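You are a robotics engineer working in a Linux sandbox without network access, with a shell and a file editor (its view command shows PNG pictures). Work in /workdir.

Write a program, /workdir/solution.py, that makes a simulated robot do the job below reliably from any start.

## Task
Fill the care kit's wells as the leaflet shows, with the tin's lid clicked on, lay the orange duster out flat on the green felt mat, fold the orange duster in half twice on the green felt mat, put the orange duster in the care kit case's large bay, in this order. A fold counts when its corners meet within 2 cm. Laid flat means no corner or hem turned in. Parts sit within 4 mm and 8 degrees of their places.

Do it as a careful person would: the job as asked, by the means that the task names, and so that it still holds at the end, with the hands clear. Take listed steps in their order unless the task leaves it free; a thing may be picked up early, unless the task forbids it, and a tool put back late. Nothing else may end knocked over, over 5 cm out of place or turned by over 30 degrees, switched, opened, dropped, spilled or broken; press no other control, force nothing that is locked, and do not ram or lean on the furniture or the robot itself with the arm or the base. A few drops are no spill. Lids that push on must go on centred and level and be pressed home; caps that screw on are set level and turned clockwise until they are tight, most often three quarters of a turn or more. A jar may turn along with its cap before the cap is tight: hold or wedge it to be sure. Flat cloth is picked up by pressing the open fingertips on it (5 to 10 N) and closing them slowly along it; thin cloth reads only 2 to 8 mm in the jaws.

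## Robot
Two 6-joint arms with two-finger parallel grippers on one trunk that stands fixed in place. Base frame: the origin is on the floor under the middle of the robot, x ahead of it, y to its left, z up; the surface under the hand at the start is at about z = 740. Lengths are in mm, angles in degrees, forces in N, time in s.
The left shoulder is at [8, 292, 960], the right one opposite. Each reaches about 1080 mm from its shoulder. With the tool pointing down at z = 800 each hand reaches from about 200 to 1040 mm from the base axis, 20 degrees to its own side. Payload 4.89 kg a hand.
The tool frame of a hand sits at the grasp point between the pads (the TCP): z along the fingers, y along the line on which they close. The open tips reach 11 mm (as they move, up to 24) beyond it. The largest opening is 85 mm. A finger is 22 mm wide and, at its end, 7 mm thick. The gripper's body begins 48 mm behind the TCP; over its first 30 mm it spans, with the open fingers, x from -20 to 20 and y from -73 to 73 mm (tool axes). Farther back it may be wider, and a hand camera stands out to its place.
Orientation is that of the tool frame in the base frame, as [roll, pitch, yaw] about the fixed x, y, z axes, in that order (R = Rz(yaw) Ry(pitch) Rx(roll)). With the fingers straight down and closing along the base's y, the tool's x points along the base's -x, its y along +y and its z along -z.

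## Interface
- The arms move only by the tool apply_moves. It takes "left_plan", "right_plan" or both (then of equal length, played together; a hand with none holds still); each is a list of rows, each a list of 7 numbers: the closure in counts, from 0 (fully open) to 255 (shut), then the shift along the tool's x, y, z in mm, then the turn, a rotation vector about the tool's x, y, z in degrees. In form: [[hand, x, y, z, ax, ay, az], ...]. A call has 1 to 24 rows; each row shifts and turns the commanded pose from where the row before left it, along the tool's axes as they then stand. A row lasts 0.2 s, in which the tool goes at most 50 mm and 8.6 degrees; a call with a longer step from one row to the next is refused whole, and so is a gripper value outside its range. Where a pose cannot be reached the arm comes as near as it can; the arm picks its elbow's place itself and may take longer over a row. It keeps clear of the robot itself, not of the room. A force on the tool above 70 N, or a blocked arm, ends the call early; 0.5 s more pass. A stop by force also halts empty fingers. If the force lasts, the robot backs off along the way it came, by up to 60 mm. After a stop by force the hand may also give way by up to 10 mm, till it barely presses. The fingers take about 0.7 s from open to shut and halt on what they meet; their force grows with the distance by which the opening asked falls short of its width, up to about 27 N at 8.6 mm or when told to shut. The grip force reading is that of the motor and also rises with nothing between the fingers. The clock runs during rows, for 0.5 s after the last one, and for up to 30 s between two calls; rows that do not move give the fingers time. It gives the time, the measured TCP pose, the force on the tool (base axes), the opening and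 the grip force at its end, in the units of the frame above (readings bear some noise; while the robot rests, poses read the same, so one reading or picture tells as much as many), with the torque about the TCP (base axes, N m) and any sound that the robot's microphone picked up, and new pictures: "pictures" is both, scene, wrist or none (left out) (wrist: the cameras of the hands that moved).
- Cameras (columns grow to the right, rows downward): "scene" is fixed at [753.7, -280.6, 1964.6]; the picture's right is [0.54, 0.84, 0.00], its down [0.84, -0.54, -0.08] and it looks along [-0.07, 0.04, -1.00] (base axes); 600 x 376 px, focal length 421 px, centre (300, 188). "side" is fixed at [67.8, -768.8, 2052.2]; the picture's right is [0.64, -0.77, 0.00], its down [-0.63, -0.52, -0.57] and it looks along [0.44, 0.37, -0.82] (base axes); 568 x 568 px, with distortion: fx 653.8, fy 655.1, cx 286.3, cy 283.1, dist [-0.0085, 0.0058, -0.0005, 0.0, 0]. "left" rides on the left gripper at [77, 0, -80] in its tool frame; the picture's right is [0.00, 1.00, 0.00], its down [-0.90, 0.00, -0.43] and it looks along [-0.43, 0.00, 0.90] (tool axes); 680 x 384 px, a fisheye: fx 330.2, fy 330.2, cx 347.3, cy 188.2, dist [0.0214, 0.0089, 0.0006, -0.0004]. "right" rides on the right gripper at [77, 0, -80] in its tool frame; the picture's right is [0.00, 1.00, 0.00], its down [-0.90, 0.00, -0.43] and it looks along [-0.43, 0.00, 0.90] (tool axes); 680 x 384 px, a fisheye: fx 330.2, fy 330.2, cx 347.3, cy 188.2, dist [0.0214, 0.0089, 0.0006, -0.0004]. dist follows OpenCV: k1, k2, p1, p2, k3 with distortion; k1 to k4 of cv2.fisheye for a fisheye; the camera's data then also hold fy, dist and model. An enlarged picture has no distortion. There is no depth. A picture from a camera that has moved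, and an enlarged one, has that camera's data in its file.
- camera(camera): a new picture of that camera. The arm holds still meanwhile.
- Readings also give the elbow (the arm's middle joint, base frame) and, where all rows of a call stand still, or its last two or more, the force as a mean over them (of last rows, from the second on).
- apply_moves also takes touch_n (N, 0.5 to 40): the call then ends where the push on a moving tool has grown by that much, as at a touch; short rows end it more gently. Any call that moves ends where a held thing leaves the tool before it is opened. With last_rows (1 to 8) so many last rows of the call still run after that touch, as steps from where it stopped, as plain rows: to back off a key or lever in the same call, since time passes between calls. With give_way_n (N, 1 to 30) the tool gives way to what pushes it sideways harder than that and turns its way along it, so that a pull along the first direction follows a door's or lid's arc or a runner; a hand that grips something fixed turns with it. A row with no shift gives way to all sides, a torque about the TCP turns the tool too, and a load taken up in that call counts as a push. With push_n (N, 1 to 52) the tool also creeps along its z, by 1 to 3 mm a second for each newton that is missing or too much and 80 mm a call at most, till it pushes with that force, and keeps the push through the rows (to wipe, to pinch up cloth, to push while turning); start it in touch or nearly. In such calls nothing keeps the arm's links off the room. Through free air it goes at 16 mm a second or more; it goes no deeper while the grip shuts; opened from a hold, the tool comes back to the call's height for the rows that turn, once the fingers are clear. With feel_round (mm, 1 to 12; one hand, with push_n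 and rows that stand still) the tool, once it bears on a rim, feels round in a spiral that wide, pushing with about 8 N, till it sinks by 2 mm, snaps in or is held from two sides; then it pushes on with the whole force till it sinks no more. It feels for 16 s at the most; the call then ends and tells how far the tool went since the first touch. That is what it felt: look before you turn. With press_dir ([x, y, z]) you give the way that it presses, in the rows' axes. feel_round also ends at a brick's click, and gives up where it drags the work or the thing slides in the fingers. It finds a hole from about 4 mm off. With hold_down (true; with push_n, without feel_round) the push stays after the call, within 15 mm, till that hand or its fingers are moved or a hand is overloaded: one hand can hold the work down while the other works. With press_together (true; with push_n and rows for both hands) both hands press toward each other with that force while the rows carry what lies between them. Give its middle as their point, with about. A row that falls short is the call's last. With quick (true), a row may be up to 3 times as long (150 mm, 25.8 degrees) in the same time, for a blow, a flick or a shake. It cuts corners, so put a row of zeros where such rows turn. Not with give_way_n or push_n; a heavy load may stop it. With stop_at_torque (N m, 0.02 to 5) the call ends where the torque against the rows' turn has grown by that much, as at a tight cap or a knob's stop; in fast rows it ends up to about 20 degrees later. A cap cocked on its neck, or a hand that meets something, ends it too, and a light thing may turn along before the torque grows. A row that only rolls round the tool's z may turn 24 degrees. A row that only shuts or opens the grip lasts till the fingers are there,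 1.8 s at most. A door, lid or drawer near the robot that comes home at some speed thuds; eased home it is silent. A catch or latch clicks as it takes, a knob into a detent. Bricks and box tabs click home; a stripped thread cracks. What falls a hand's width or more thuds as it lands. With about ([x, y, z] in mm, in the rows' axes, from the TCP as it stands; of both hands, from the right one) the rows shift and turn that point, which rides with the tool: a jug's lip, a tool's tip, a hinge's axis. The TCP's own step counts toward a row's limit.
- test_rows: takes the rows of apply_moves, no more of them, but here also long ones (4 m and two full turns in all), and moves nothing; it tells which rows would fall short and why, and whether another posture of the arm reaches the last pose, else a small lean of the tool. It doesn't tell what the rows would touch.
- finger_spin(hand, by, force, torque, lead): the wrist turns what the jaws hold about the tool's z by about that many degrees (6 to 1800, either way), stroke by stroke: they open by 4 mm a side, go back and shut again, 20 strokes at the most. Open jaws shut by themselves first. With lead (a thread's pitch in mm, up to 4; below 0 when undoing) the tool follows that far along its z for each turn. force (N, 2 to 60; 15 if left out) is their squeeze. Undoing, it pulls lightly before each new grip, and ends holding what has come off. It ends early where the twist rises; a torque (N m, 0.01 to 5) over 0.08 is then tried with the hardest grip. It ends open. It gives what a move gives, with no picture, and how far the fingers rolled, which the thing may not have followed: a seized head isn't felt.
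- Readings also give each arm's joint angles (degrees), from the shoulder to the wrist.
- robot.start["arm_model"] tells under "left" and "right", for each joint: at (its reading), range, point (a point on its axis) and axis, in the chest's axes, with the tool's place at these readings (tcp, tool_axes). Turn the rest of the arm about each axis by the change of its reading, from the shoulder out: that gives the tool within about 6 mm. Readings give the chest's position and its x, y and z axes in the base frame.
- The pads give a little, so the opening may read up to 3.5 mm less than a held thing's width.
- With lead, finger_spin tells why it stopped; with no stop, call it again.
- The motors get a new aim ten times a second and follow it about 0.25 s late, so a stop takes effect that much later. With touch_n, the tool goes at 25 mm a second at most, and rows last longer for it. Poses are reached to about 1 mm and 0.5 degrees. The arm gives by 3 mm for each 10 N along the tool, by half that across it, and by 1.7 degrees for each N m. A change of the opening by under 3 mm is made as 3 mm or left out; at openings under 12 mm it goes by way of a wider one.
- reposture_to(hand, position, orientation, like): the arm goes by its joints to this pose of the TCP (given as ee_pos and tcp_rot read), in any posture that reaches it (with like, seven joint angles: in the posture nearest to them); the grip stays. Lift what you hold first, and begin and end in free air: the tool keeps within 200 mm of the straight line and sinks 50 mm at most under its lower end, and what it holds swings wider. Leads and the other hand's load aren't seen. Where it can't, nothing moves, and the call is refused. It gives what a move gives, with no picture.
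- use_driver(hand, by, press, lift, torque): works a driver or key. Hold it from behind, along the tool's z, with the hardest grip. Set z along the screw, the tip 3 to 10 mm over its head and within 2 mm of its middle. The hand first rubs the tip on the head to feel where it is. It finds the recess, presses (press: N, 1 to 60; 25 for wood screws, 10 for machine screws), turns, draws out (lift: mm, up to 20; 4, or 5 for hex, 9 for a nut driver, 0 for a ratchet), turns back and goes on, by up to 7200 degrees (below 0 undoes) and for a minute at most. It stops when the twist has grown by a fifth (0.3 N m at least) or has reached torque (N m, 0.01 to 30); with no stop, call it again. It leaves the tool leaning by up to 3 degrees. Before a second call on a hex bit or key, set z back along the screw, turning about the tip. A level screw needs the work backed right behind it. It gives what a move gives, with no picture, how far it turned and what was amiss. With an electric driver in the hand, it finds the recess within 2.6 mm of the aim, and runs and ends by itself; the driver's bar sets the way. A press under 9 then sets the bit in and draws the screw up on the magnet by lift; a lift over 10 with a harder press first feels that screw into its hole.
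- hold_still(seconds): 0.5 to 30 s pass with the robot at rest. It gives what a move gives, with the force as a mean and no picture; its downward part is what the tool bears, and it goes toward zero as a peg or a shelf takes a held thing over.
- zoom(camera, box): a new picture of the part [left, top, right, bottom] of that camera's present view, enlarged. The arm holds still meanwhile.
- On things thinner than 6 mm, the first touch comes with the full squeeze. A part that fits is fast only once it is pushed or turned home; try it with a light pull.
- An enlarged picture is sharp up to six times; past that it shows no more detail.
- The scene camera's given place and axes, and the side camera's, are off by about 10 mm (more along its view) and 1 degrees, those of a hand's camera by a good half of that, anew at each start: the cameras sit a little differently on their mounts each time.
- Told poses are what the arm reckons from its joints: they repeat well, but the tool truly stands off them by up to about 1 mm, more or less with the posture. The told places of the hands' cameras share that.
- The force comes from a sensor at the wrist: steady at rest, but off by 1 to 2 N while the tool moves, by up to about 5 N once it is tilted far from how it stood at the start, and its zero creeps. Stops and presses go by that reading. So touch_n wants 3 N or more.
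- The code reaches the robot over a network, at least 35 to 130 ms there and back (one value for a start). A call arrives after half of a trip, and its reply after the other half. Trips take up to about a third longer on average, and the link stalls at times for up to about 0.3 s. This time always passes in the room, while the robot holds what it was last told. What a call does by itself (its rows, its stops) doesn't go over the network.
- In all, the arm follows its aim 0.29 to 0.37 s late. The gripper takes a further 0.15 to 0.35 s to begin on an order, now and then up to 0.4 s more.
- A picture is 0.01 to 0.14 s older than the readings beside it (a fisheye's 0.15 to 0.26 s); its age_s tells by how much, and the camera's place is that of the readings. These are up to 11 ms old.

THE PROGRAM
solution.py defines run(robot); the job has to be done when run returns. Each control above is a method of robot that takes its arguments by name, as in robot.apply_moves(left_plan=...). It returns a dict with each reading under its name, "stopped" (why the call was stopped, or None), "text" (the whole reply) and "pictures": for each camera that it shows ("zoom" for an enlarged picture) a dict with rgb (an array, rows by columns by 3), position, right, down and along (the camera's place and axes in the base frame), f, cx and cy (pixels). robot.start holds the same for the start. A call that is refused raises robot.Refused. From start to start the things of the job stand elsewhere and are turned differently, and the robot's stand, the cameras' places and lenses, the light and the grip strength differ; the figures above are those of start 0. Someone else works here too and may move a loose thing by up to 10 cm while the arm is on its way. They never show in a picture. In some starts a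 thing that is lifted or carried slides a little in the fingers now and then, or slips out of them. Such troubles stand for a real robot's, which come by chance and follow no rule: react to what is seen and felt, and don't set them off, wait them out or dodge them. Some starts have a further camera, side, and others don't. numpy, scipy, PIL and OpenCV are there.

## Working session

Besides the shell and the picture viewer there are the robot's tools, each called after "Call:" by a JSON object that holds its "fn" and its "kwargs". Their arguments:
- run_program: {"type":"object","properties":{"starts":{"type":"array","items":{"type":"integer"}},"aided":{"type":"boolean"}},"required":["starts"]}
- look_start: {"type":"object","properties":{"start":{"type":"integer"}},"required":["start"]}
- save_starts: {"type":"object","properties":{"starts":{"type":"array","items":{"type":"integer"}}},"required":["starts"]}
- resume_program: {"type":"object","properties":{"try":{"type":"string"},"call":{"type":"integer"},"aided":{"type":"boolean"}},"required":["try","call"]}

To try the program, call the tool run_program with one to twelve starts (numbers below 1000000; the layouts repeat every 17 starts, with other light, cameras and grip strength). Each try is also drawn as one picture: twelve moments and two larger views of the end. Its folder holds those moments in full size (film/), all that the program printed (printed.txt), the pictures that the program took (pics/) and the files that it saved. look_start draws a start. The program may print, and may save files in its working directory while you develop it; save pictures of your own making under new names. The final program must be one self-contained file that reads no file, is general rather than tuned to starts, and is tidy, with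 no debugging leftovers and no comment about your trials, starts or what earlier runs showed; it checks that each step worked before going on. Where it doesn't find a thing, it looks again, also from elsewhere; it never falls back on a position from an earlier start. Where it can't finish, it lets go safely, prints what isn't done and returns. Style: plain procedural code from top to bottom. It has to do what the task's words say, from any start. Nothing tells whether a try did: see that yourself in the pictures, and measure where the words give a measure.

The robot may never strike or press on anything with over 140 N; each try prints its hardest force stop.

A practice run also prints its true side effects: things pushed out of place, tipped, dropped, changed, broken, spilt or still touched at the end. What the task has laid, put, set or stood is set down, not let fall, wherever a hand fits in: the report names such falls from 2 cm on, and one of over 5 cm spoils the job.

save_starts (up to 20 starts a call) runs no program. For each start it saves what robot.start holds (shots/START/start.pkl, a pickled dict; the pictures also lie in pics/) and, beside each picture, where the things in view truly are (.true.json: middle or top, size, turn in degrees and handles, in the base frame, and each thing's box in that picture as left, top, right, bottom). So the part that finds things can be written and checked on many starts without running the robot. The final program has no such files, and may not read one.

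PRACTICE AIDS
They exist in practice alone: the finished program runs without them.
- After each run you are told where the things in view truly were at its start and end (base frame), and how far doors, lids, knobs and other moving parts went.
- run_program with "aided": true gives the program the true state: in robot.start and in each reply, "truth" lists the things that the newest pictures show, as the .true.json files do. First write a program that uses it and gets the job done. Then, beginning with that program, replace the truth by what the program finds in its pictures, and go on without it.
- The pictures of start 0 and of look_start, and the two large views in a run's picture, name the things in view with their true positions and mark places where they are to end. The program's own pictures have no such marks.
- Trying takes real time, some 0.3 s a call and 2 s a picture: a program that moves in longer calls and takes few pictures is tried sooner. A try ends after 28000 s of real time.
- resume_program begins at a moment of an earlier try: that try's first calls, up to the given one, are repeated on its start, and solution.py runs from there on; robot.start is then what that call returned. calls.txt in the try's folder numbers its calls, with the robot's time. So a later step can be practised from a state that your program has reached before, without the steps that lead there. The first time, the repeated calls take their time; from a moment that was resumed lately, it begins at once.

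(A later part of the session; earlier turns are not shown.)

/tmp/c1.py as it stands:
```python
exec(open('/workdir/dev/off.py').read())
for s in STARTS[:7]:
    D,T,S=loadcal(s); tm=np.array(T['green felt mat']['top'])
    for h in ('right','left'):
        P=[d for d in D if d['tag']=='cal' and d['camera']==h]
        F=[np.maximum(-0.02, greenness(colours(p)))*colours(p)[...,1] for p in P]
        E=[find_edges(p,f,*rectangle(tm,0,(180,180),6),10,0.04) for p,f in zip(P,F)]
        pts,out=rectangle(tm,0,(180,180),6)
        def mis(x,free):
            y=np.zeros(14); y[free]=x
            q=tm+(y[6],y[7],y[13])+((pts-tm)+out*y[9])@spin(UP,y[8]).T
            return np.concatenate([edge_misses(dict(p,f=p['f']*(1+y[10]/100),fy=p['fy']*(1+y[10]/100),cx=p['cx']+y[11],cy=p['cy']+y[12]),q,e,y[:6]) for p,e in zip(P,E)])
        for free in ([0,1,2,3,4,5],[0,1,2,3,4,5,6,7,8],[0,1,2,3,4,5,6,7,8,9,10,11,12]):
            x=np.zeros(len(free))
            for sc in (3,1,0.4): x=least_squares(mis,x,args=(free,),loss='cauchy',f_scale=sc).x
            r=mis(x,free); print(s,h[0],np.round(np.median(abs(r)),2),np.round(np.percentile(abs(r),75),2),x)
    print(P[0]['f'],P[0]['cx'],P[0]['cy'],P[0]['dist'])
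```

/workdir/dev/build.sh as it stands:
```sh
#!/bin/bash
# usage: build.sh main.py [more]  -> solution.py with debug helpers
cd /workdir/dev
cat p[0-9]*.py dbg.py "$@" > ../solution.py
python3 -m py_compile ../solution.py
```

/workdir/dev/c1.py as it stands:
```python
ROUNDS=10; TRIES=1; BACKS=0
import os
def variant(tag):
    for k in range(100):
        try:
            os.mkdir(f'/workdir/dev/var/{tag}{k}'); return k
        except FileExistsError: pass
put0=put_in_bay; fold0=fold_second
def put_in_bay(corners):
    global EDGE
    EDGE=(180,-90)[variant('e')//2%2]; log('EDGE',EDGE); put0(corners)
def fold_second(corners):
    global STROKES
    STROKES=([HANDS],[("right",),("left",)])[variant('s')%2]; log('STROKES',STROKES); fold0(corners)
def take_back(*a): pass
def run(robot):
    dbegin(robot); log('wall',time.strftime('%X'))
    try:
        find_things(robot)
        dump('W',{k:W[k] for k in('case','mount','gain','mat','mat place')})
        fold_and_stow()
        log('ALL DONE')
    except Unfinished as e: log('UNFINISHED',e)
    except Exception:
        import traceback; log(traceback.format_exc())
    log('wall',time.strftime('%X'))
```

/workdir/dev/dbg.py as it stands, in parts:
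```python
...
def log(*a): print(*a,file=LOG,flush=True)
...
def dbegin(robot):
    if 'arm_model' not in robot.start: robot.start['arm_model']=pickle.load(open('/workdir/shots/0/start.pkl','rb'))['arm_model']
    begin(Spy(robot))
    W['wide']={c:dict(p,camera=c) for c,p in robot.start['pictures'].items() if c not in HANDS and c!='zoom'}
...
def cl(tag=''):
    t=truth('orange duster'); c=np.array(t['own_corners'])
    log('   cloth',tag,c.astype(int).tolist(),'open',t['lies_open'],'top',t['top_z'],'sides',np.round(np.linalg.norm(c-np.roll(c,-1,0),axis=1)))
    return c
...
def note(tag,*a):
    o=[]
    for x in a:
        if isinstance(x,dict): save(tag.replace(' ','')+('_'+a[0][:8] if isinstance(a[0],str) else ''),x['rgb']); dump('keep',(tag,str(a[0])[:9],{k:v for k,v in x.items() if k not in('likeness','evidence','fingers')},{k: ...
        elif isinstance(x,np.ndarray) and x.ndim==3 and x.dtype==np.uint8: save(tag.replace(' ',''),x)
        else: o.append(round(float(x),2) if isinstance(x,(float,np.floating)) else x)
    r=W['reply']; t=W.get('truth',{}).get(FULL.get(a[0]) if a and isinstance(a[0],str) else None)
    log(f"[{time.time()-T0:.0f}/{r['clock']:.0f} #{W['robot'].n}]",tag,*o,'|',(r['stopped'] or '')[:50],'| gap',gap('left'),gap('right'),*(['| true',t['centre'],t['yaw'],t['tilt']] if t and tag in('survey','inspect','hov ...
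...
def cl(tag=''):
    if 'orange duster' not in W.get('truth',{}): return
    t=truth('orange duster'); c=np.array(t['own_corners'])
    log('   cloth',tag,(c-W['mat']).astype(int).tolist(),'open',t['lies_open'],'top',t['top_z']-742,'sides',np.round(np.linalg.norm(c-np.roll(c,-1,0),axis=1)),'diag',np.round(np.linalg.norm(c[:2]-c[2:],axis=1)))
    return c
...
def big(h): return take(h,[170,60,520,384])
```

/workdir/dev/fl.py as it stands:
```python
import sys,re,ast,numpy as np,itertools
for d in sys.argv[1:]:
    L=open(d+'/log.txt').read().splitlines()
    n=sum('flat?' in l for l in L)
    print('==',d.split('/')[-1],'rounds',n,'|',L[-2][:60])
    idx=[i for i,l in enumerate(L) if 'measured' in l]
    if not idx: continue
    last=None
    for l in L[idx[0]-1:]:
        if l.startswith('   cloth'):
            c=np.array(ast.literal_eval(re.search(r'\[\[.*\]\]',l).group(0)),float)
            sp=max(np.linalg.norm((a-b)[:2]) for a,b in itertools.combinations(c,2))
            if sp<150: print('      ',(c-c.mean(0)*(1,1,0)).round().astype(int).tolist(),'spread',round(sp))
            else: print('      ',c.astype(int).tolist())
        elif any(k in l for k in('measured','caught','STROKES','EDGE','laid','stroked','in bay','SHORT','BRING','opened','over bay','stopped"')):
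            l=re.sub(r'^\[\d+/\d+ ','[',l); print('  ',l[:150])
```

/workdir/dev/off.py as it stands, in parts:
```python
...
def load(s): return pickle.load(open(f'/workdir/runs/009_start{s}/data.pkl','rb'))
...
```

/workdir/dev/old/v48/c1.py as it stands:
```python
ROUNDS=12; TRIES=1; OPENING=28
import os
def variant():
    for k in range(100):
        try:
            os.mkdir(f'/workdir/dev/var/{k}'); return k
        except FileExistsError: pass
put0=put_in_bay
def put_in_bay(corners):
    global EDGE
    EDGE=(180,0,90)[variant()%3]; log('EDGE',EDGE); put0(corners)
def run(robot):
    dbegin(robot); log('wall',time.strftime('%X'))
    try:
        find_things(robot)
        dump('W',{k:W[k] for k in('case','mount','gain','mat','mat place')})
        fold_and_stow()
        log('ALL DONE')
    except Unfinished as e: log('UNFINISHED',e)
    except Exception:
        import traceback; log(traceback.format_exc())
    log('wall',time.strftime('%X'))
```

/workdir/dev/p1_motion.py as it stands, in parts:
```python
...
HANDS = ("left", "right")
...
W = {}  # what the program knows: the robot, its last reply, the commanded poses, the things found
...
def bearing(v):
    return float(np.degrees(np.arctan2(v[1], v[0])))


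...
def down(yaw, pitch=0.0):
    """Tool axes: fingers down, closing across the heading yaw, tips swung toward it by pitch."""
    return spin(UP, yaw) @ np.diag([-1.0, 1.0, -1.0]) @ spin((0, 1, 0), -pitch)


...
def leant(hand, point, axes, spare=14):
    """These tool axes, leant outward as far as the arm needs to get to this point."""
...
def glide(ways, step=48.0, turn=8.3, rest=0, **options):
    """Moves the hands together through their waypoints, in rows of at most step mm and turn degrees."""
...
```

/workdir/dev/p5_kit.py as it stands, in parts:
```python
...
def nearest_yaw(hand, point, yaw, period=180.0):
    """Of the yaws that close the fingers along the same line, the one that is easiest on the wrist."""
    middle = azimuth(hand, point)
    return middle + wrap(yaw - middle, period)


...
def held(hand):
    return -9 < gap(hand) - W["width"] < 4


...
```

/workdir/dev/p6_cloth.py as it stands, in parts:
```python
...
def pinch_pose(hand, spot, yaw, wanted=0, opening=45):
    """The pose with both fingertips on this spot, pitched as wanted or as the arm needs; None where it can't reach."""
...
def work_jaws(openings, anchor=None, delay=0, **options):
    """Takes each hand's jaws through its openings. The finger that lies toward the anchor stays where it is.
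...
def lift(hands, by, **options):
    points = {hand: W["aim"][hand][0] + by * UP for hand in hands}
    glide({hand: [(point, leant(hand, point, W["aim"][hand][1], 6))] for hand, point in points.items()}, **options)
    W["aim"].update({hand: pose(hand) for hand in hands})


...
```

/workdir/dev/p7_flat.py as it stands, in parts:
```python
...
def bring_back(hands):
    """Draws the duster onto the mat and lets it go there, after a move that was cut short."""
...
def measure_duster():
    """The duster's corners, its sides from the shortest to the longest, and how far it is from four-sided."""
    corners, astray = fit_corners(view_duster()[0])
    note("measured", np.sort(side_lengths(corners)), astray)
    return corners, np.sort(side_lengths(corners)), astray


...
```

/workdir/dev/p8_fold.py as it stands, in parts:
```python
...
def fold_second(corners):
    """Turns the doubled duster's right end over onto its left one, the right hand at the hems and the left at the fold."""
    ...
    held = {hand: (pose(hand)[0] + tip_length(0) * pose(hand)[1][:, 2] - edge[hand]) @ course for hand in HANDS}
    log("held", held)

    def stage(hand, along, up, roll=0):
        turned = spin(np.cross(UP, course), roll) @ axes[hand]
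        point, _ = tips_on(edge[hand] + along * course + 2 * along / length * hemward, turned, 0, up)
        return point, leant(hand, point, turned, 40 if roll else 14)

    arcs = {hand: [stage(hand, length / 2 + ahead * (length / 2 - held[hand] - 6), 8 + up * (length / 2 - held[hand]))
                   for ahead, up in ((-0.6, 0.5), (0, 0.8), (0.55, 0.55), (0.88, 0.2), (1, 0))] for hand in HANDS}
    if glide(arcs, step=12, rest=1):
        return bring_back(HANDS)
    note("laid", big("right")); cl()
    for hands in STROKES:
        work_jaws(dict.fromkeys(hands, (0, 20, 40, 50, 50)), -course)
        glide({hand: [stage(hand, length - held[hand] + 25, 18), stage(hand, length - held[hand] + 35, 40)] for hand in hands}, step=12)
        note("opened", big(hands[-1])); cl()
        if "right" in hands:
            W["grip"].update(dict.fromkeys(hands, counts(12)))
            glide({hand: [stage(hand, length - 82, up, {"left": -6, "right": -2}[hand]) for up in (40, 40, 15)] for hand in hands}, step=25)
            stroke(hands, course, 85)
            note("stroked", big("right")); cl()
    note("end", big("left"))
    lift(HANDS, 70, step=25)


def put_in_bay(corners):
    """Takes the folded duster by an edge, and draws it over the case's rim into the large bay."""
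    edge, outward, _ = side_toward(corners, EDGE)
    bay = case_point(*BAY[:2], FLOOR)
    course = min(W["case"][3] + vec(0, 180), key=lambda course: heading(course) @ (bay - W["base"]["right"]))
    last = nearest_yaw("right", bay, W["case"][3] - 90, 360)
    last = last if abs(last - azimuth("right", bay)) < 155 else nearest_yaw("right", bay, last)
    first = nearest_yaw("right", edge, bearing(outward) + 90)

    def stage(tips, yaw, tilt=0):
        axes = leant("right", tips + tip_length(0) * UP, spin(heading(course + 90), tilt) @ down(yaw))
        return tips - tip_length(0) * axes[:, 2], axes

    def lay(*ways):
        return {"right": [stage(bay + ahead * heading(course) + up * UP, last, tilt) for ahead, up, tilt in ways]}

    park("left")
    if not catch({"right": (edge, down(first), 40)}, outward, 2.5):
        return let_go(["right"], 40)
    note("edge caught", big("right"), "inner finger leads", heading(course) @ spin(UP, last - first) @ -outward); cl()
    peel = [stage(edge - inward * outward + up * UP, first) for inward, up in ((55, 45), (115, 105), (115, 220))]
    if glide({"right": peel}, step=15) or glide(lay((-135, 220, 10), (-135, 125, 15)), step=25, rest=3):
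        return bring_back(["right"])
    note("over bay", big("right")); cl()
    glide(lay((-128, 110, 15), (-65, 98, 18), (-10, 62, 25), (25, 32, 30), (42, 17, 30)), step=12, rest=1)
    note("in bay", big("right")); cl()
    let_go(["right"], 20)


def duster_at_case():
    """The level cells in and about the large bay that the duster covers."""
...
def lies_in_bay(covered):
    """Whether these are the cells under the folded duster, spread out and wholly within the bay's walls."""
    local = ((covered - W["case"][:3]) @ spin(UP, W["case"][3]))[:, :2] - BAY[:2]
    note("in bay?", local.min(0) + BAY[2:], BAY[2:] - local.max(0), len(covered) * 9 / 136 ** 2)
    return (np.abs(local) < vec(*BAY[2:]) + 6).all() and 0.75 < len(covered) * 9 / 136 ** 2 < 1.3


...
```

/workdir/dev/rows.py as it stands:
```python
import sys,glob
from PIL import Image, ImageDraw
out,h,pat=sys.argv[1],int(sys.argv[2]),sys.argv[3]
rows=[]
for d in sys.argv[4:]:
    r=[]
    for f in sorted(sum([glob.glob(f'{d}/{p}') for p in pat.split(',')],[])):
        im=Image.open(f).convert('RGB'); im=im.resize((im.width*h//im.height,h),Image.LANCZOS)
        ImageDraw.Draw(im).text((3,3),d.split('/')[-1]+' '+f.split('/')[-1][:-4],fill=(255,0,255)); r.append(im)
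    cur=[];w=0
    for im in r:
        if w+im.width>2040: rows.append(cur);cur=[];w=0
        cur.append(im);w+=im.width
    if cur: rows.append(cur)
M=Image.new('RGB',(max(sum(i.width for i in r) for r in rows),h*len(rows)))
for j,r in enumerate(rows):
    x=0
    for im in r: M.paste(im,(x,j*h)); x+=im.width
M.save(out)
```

View /workdir/pics/a.png

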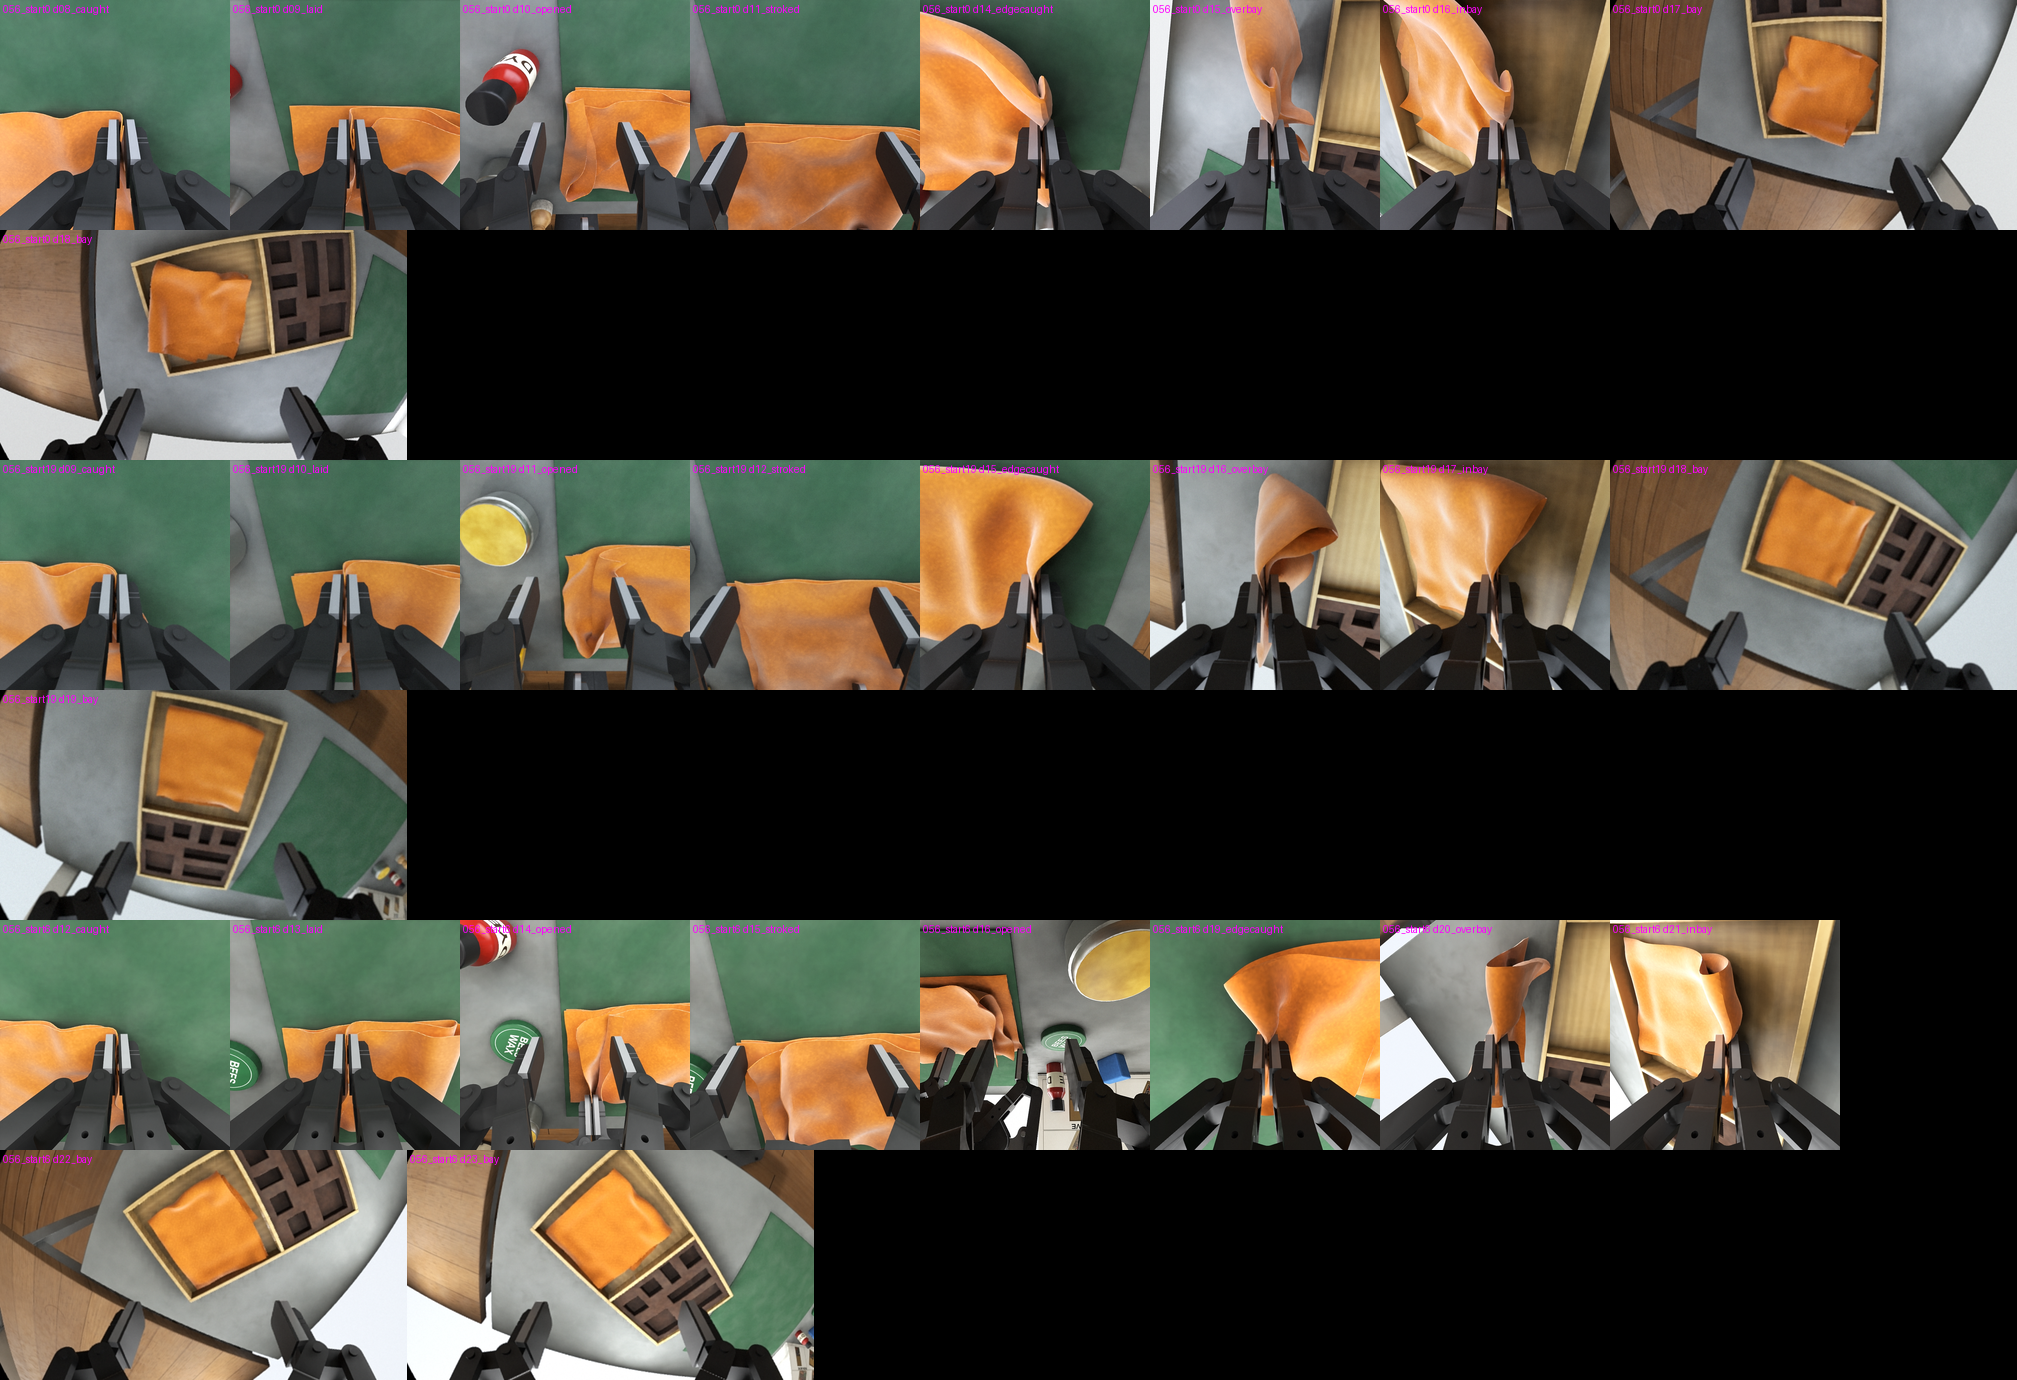

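```bash
cd /workdir; python3 dev/rows.py pics/a.png 300 'd*laid.png,d*opened.png,d*stroked.png,d*_end.png' runs/056_start{10,15,7,16}
```

```text
(no output)
```

View /workdir/pics/a.png

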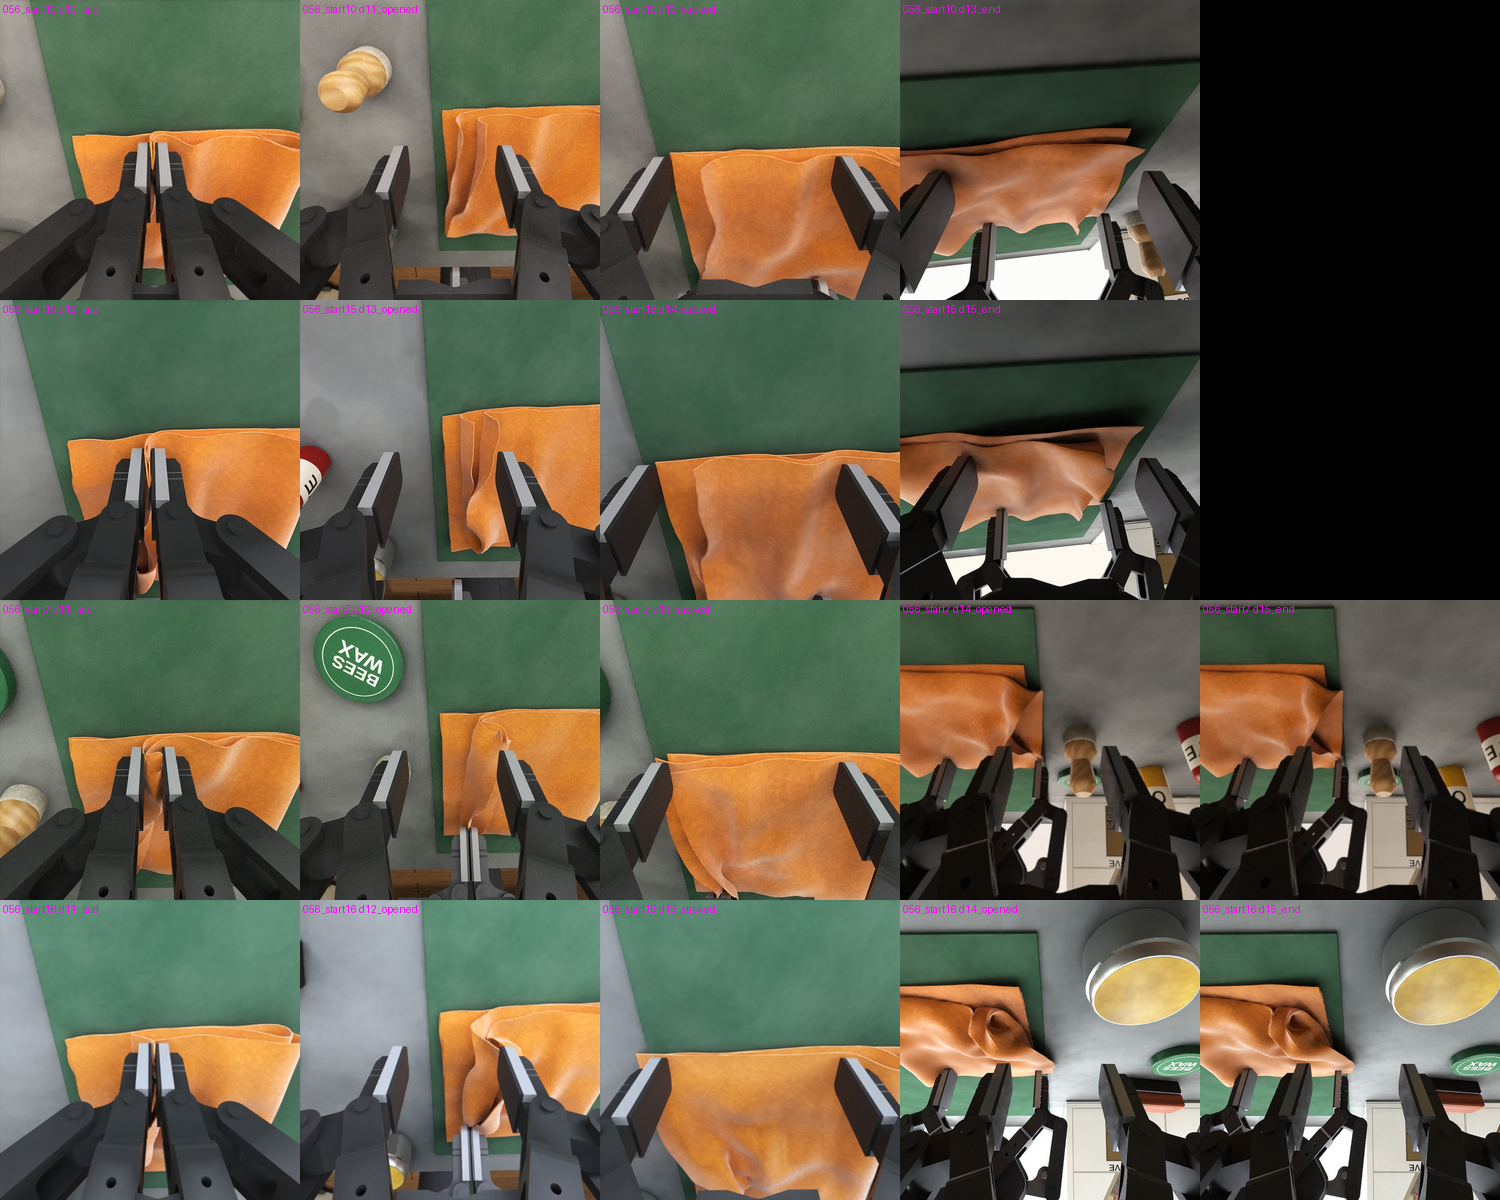

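```bash
cd /workdir; python3 dev/rows.py pics/a.png 250 'd*edgecaught.png,d*overbay.png,d*inbay.png,d*_bay.png' runs/056_start{1,16,7,15,10}
```

```text
(no output)
```

View /workdir/pics/a.png

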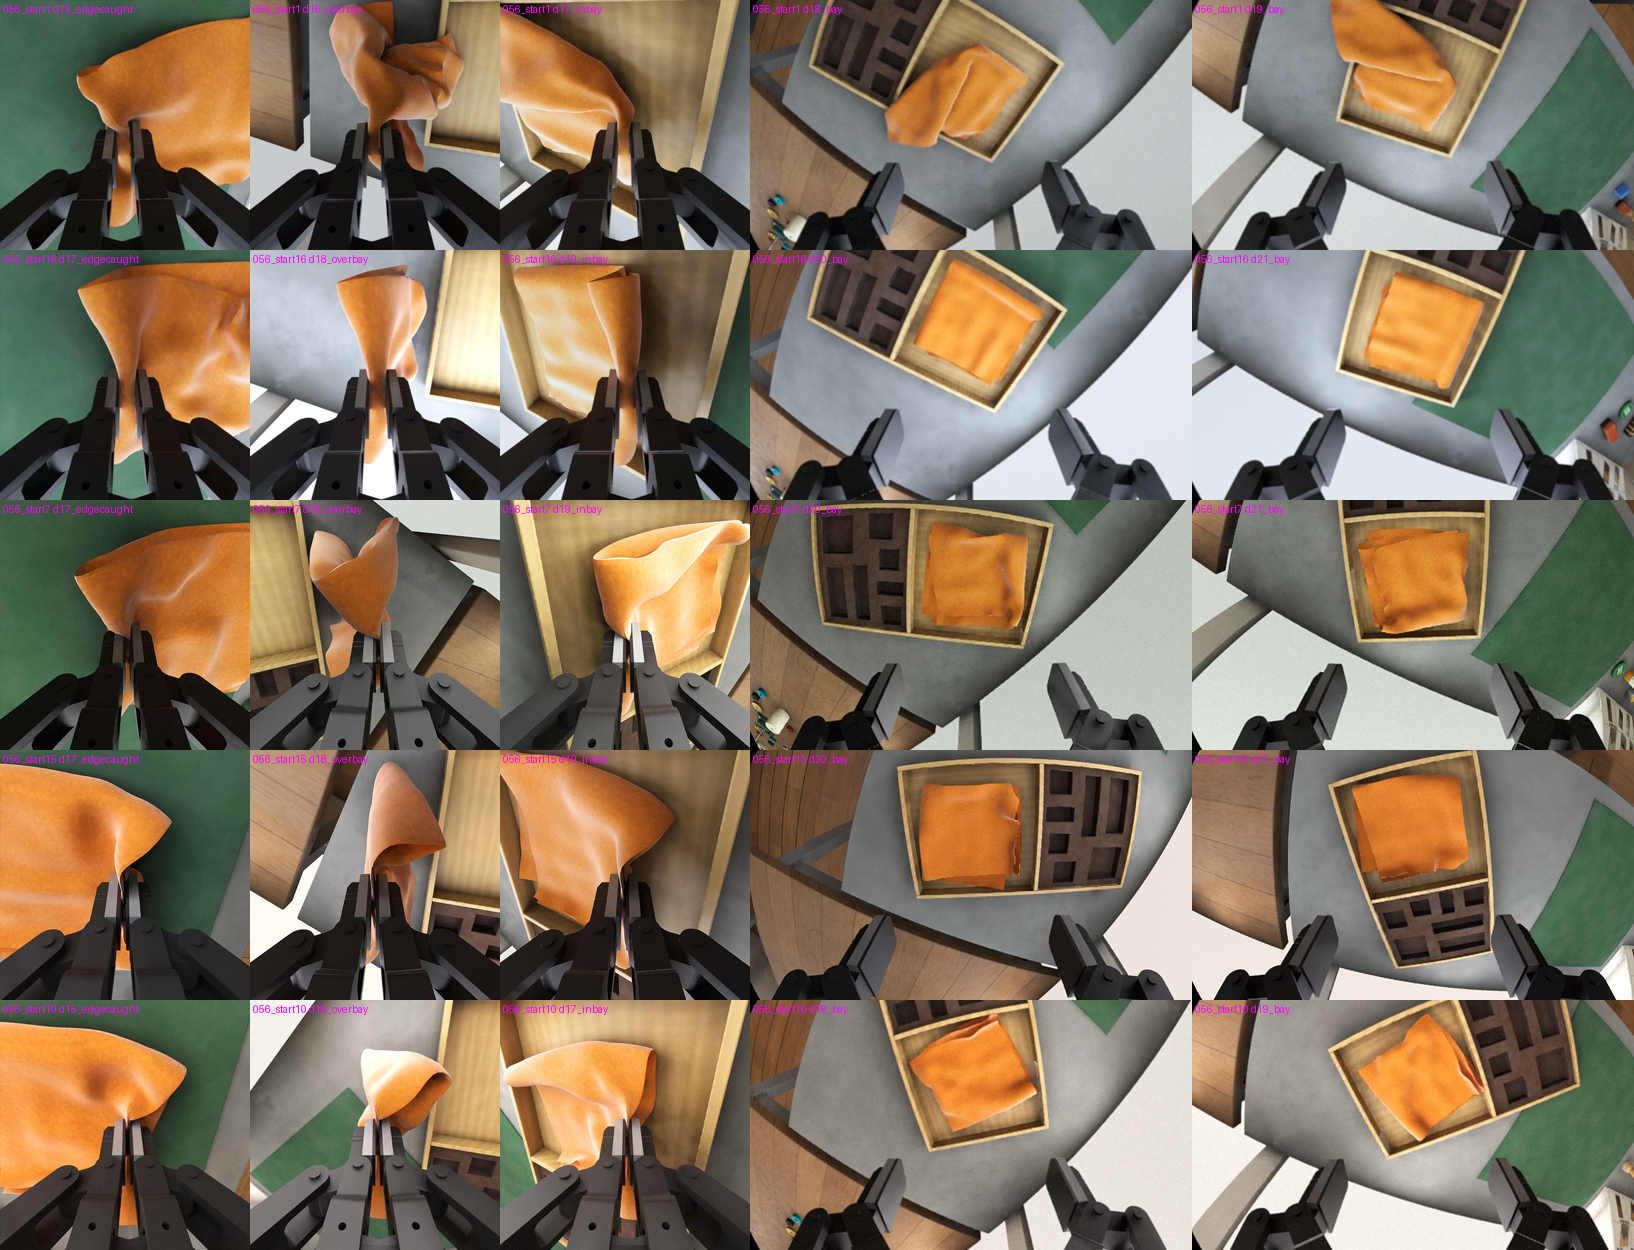

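```bash
cd /workdir/dev; mkdir -p old/v56; cp p*.py c1.py old/v56/; python3 - <<'EOF'
s=open('p8_fold.py').read()
a=s.index('    arcs = {hand: [stage(hand, length / 2'); b=s.index('def put_in_bay')
s=s[:a]+'''    arcs = {hand: [stage(hand, length / 2 + ahead * (length / 2 - held[hand] - 6), 8 + up * (length / 2 - held[hand]))
                   for ahead, up in ((-0.6, 0.5), (0, 0.8), (0.5, 0.6))] + [stage(hand, length - held[hand] - SHORT, HIGH, -TILT)] for hand in HANDS}
    if glide(arcs, step=12, rest=2):
        return bring_back(HANDS)
    note("laid", big("right")); cl()
    work_jaws(dict.fromkeys(HANDS, (0, 20, 40, 50, 50)), -course)
    note("opened", big("right")); cl()
    glide({hand: [stage(hand, length - held[hand] + 25, HIGH - 6, -TILT), stage(hand, length - held[hand] + 35, 60, -TILT)] for hand in HANDS}, step=12)
    note("stroked", big("right")); cl()
    lift(HANDS, 70, step=25)


'''+s[b:]
s=s.replace("leant(hand, point, turned, 40 if roll else 14)","leant(hand, point, turned)")
s=s.replace("    first = nearest_yaw(\"right\", edge, bearing(outward) + 90)\n","    first = nearest_yaw(\"right\", edge, bearing(outward) + 90)\n    pitch = (pinch_pose(\"right\", edge, first) or (0, 0, 0))[2]\n")
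s=s.replace("(edge, down(first), 40)","(edge, down(first, pitch), OPEN)")
open('p8_fold.py','w').write(s)
EOF
cat > e2.py <<'EOF'
ROUNDS=10; TRIES=1; BACKS=0
SHORT,HIGH,TILT,EDGE,OPEN=20,32,0,0,44
SRC='/workdir/runs/048_start27'
def run(robot):
    dbegin(robot); log('wall',time.strftime('%X'))
    try:
        W.update(pickle.load(open(SRC+'/W00.pkl','rb'))); W['in the way']=np.zeros((0,3)); W['missed']=[]
        corners,sides,astray=measure_duster()
        fold_second(corners)
        corners,sides,astray=measure_duster()
        put_in_bay(corners)
        covered=duster_at_case(); log(len(covered) and lies_in_bay(covered))
    except Unfinished as e: log('UNFINISHED',e)
    except Exception:
        import traceback; log(traceback.format_exc())
    log('wall',time.strftime('%X'))
EOF
grep -n "def nearest_yaw" -A8 p5_kit.py; grep -n "def park" -A22 p5_kit.py;  grep -n "def rise" -A8 p5_kit.py; ./build.sh e2.py
```

```text
63:def nearest_yaw(hand, point, yaw, period=180.0):
64-    """Of the yaws that close the fingers along the same line, the one that is easiest on the wrist."""
65-    middle = azimuth(hand, point)
66-    return middle + wrap(yaw - middle, period)
67-
68-
69-def fit_case(picture, holding=None):
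70-    """Fits the case's place to a picture of the right hand. Tells whether the fit is good."""
71-    before = W["case"]
24:def park(hand, busy=None):
25-    """Takes a hand off to its own side, well away from the place where the other one will be busy."""
26-    aside = 420 if busy is None else max(420, SIDE[hand] * (busy - W["mat"])[1] + 330)
27-    point = vec(min(W["mat"][0] - 130, 640), W["mat"][1] + SIDE[hand] * aside, 960)
28-    if np.linalg.norm(point - W["aim"][hand][0]) > 10:
29-        rise(hand)
30-        go(hand, point, 0)
31-
32-
33-def calibrate(hand):
34-    """Looks at the mat from four sides and fits the hand camera's mount to it."""
35-    for attempt in range(3):
36-        back = 40 * attempt
37-        pictures = [look(hand, beside_mat(ahead - back, SIDE[hand] * aside, z), SIDE[hand] * yaw)
38-                    for ahead, aside, z, yaw in ((-70, 20, 1060, 0), (-60, 110, 960, 80), (-110, 120, 900, 0),
39-                                                 (-60, 110, 960, -80))]
40-        balance(hand, pictures)
41-        if fit_outlines([("mat", picture) for picture in pictures], (36, 14, 5, 3), remount=True) > 0.35:
42-            return pictures
43-    raise Unfinished(f"the {hand} camera doesn't make out the mat's edges")
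44-
45-
46-def find_mat(robot):
18:def rise(hand, z=CRUISE):
19-    point = W["aim"][hand][0]
20-    if point[2] < z - 1:
21-        go(hand, at_height(point, z))
22-
23-
24-def park(hand, busy=None):
25-    """Takes a hand off to its own side, well away from the place where the other one will be busy."""
26-    aside = 420 if busy is None else max(420, SIDE[hand] * (busy - W["mat"])[1] + 330)
```

Call:
{"fn": "resume_program", "kwargs": {"try": "048_start27", "call": 116, "aided": true}}

```text
start 27: the program ran to its end; ended at 295 s after 35 calls; force stops 0; side effects: none; picture: runs/057_start27/film.png
truly, at the start (base frame, mm): care kit case middle [774.0, -441.0, 754.0], turned -133.0 degrees; beeswax tin middle [638.0, 117.0, 755.0], turned -140.0 degrees; buffing brush middle [638.0, 256.0, 755.0], turned -159.0 degrees; leather oil bottle middle [751.0, 167.0, 778.0], turned -119.0 degrees; leather dye bottle middle [588.0, 321.0, 774.0], turned 49.0 degrees; wool dauber middle [782.0, 95.0, 766.0], turned 107.0 degrees; edge slicker middle [774.0, 376.0, 754.0], turned 168.0 degrees; suede eraser middle [781.0, 250.0, 757.0], turned -100.0 degrees; beeswax tin lid middle [663.0, 368.0, 744.0], turned 63.0 degrees; orange duster middle [706.0, -17.0, 761.0], its own corners [[618.0, 4.0, 760.0], [690.0, -18.0, 743.0], [696.0, -79.0, 743.0], [722.0, 78.0, 741.0]], 25% lying open; green felt mat top [770.0, -130.0, 742.0], turned -90.0 degrees; care kit case's large bay top [831.0, -494.0, 747.0], turned -133.0 degrees; kit leaflet middle [956.0, 290.0, 873.0], turned -90.0 degrees
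truly, at the end (base frame, mm): care kit case middle [774.0, -441.0, 754.0], turned -133.0 degrees; beeswax tin middle [638.0, 117.0, 755.0], turned -140.0 degrees; buffing brush middle [638.0, 256.0, 755.0], turned -159.0 degrees; leather oil bottle middle [751.0, 167.0, 778.0], turned -119.0 degrees; leather dye bottle middle [588.0, 321.0, 774.0], turned 49.0 degrees; wool dauber middle [782.0, 95.0, 766.0], turned 107.0 degrees; edge slicker middle [774.0, 376.0, 754.0], turned 168.0 degrees; suede eraser middle [781.0, 250.0, 757.0], turned -100.0 degrees; beeswax tin lid middle [663.0, 368.0, 744.0], turned 63.0 degrees; orange duster middle [836.0, -488.0, 758.0], its own corners [[839.0, -465.0, 750.0], [841.0, -458.0, 749.0], [865.0, -489.0, 753.0], [858.0, -497.0, 752.0]], 24% lying open; green felt mat top [770.0, -130.0, 742.0], turned -90.0 degrees; care kit case's large bay top [831.0, -494.0, 747.0], turned -133.0 degrees; kit leaflet middle [956.0, 290.0, 873.0], turned -90.0 degrees
```

```bash
cd /workdir; python3 dev/fl.py runs/057*; python3 dev/rows.py pics/a.png 300 'd*.png' runs/057*
```

```text
== 057_start27 rounds 0 | False
       [[-40, -118, 3], [-40, -114, 3], [5, 154, 1], [8, 153, 2]]
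   [#4] measured [135.1 136.9 274.6 275.7] 4.31 |  | gap 85.3 85.3
   [#6] SHORT right [-50.3 -95.4  42.2] [ 1.1 -1.1  6.3] 0.93 [] |  | gap 24.1 51.3
   [#10] SHORT left [-155.4  -77.4   30.5] [ 1.2  2.1 -6.5] 0.55 [] |  | gap 1.7 0.0
       [[-55, -126, 1], [-47, -120, 3], [1, 150, 1], [7, 141, 1]]
   [#16] measured [133.3 135.4 254.2 283.1] 10.01 |  | gap 84.7 84.7
   [#21] SHORT right [-56.9  18.5  29.6] [-2.5  0.  -6.2] 0.51 [] |  | gap 84.7 3.1
   [#22] edge caught inner finger leads 1.0 |  | gap 84.7 3.1
       [[-45, -115, 1], [-41, -107, 2], [2, 137, 1], [8, 121, 1]]
   [#25] over bay |  | gap 84.7 3.1
       [[-14, 7, 60], [-25, 2, 55], [20, -5, 62], [20, -3, 77]] spread 46
   [#27] in bay |  | gap 84.7 2.7
       [[-12, 12, 8], [-9, 18, 8], [14, -12, 11], [6, -20, 11]] spread 41
       [[-12, 12, 8], [-10, 19, 7], [14, -12, 11], [7, -20, 10]] spread 43
   [#35] in bay? [  0.5 -21. ] [20.9 -8.4] 0.91 |  | gap 84.7 85.3
```

View /workdir/pics/a.png

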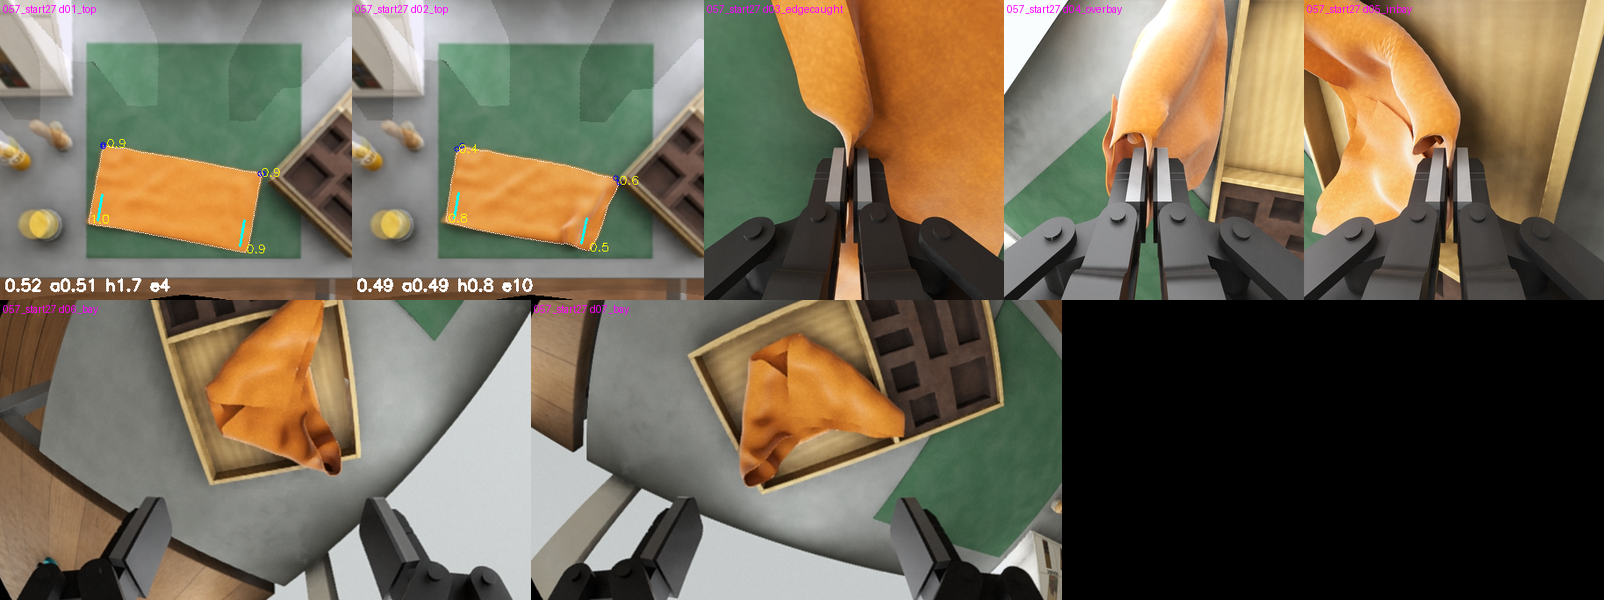

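```bash
cd /workdir/dev; sed -i "s#048_start27#056_start10#" e2.py; sed -n 118,126p ../runs/056_start10/calls.txt; ./build.sh e2.py
```

```text
118 237.7 s apply_moves
119 243.4 s apply_moves
120 245.6 s apply_moves
121 247.1 s apply_moves
122 248.9 s apply_moves
123 252.3 s apply_moves
124 252.4 s camera
125 252.6 s camera
126 258.5 s apply_moves
```

Call:
{"fn": "resume_program", "kwargs": {"try": "056_start10", "call": 122, "aided": true}}

```text
start 10: the program ran to its end; ended at 336 s after 43 calls; force stops 0; side effects: none; picture: runs/058_start10/film.png
truly, at the start (base frame, mm): care kit case middle [774.0, -441.0, 754.0], turned -133.0 degrees; beeswax tin middle [638.0, 117.0, 755.0], turned -140.0 degrees; buffing brush middle [638.0, 256.0, 755.0], turned -159.0 degrees; leather oil bottle middle [751.0, 167.0, 778.0], turned -119.0 degrees; leather dye bottle middle [588.0, 321.0, 774.0], turned 49.0 degrees; wool dauber middle [782.0, 95.0, 766.0], turned 107.0 degrees; edge slicker middle [774.0, 376.0, 754.0], turned 168.0 degrees; suede eraser middle [781.0, 250.0, 757.0], turned -100.0 degrees; beeswax tin lid middle [663.0, 368.0, 744.0], turned 63.0 degrees; orange duster middle [706.0, -17.0, 761.0], its own corners [[618.0, 4.0, 760.0], [690.0, -18.0, 743.0], [696.0, -79.0, 743.0], [722.0, 78.0, 741.0]], 25% lying open; green felt mat top [770.0, -130.0, 742.0], turned -90.0 degrees; care kit case's large bay top [831.0, -494.0, 747.0], turned -133.0 degrees
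truly, at the end (base frame, mm): care kit case middle [774.0, -441.0, 754.0], turned -133.0 degrees; beeswax tin middle [638.0, 117.0, 755.0], turned -140.0 degrees; buffing brush middle [638.0, 256.0, 755.0], turned -159.0 degrees; leather oil bottle middle [751.0, 167.0, 778.0], turned -119.0 degrees; leather dye bottle middle [588.0, 321.0, 774.0], turned 49.0 degrees; wool dauber middle [782.0, 95.0, 766.0], turned 107.0 degrees; edge slicker middle [774.0, 376.0, 754.0], turned 168.0 degrees; suede eraser middle [781.0, 250.0, 757.0], turned -100.0 degrees; beeswax tin lid middle [663.0, 368.0, 744.0], turned 63.0 degrees; orange duster middle [824.0, -501.0, 750.0], its own corners [[735.0, -501.0, 762.0], [737.0, -509.0, 759.0], [731.0, -507.0, 753.0], [738.0, -517.0, 747.0]], 27% lying open; green felt mat top [770.0, -130.0, 742.0], turned -90.0 degrees; care kit case's large bay top [831.0, -494.0, 747.0], turned -133.0 degrees; kit leaflet middle [956.0, 290.0, 873.0], turned -90.0 degrees
```

```bash
cd /workdir; python3 dev/fl.py runs/058*; python3 dev/rows.py pics/a.png 300 'd*.png' runs/058*
```

```text
== 058_start10 rounds 0 | True
       [[-13, 182, 1], [-13, 175, 2], [-15, -97, 5], [-15, -92, 1]]
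   [#4] measured [136.5 138.2 273.7 278.7] 4.1 |  | gap 85.2 85.2
   [#10] SHORT left [-132.5  -77.5   28.3] [ 0.3  2.7 -8.3] 0.55 [] |  | gap 1.6 6.8
   [#11] caught |  | gap 1.6 6.8
       [[-14, 180, 1], [-13, 172, 1], [-19, -54, 16], [-21, -53, 3]]
   [#14] laid |  | gap 1.6 2.5
       [[3, 34, 1], [3, 26, 1], [-1, -30, 42], [-6, -30, 30]] spread 65
   [#16] opened |  | gap 49.6 49.6
       [[5, 10, 1], [5, 4, 2], [-2, 6, 16], [-9, -20, 17]] spread 33
   [#18] stroked |  | gap 49.6 49.6
       [[5, 10, 1], [5, 4, 2], [-2, 6, 16], [-9, -20, 17]] spread 33
       [[5, 10, 1], [5, 4, 2], [-2, 6, 16], [-9, -20, 17]] spread 33
   [#23] measured [134.8 137.7 137.9 140. ] 3.85 |  | gap 85.2 85.2
   [#28] SHORT right [-52.7 110.6  29.4] [-2.7  0.3 -6.3] 0.51 [] |  | gap 85.2 5.9
   [#29] edge caught inner finger leads 1.0 |  | gap 85.2 5.9
       [[13, 3, 5], [10, -4, 16], [-1, 7, 32], [-23, -7, 36]] spread 37
   [#33] over bay |  | gap 85.2 5.9
       [[8, 26, 136], [12, 18, 147], [-12, -2, 158], [-8, -42, 144]] spread 70
   [#35] in bay |  | gap 85.2 5.6
       [[10, 19, 34], [12, 10, 44], [-8, 1, 50], [-14, -31, 28]] spread 55
       [[0, 8, 20], [2, 0, 17], [-4, 2, 11], [3, -8, 5]] spread 16
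   [#43] in bay? [30.3 14.2] [12.3 10.1] 0.9 |  | gap 85.2 85.2
```

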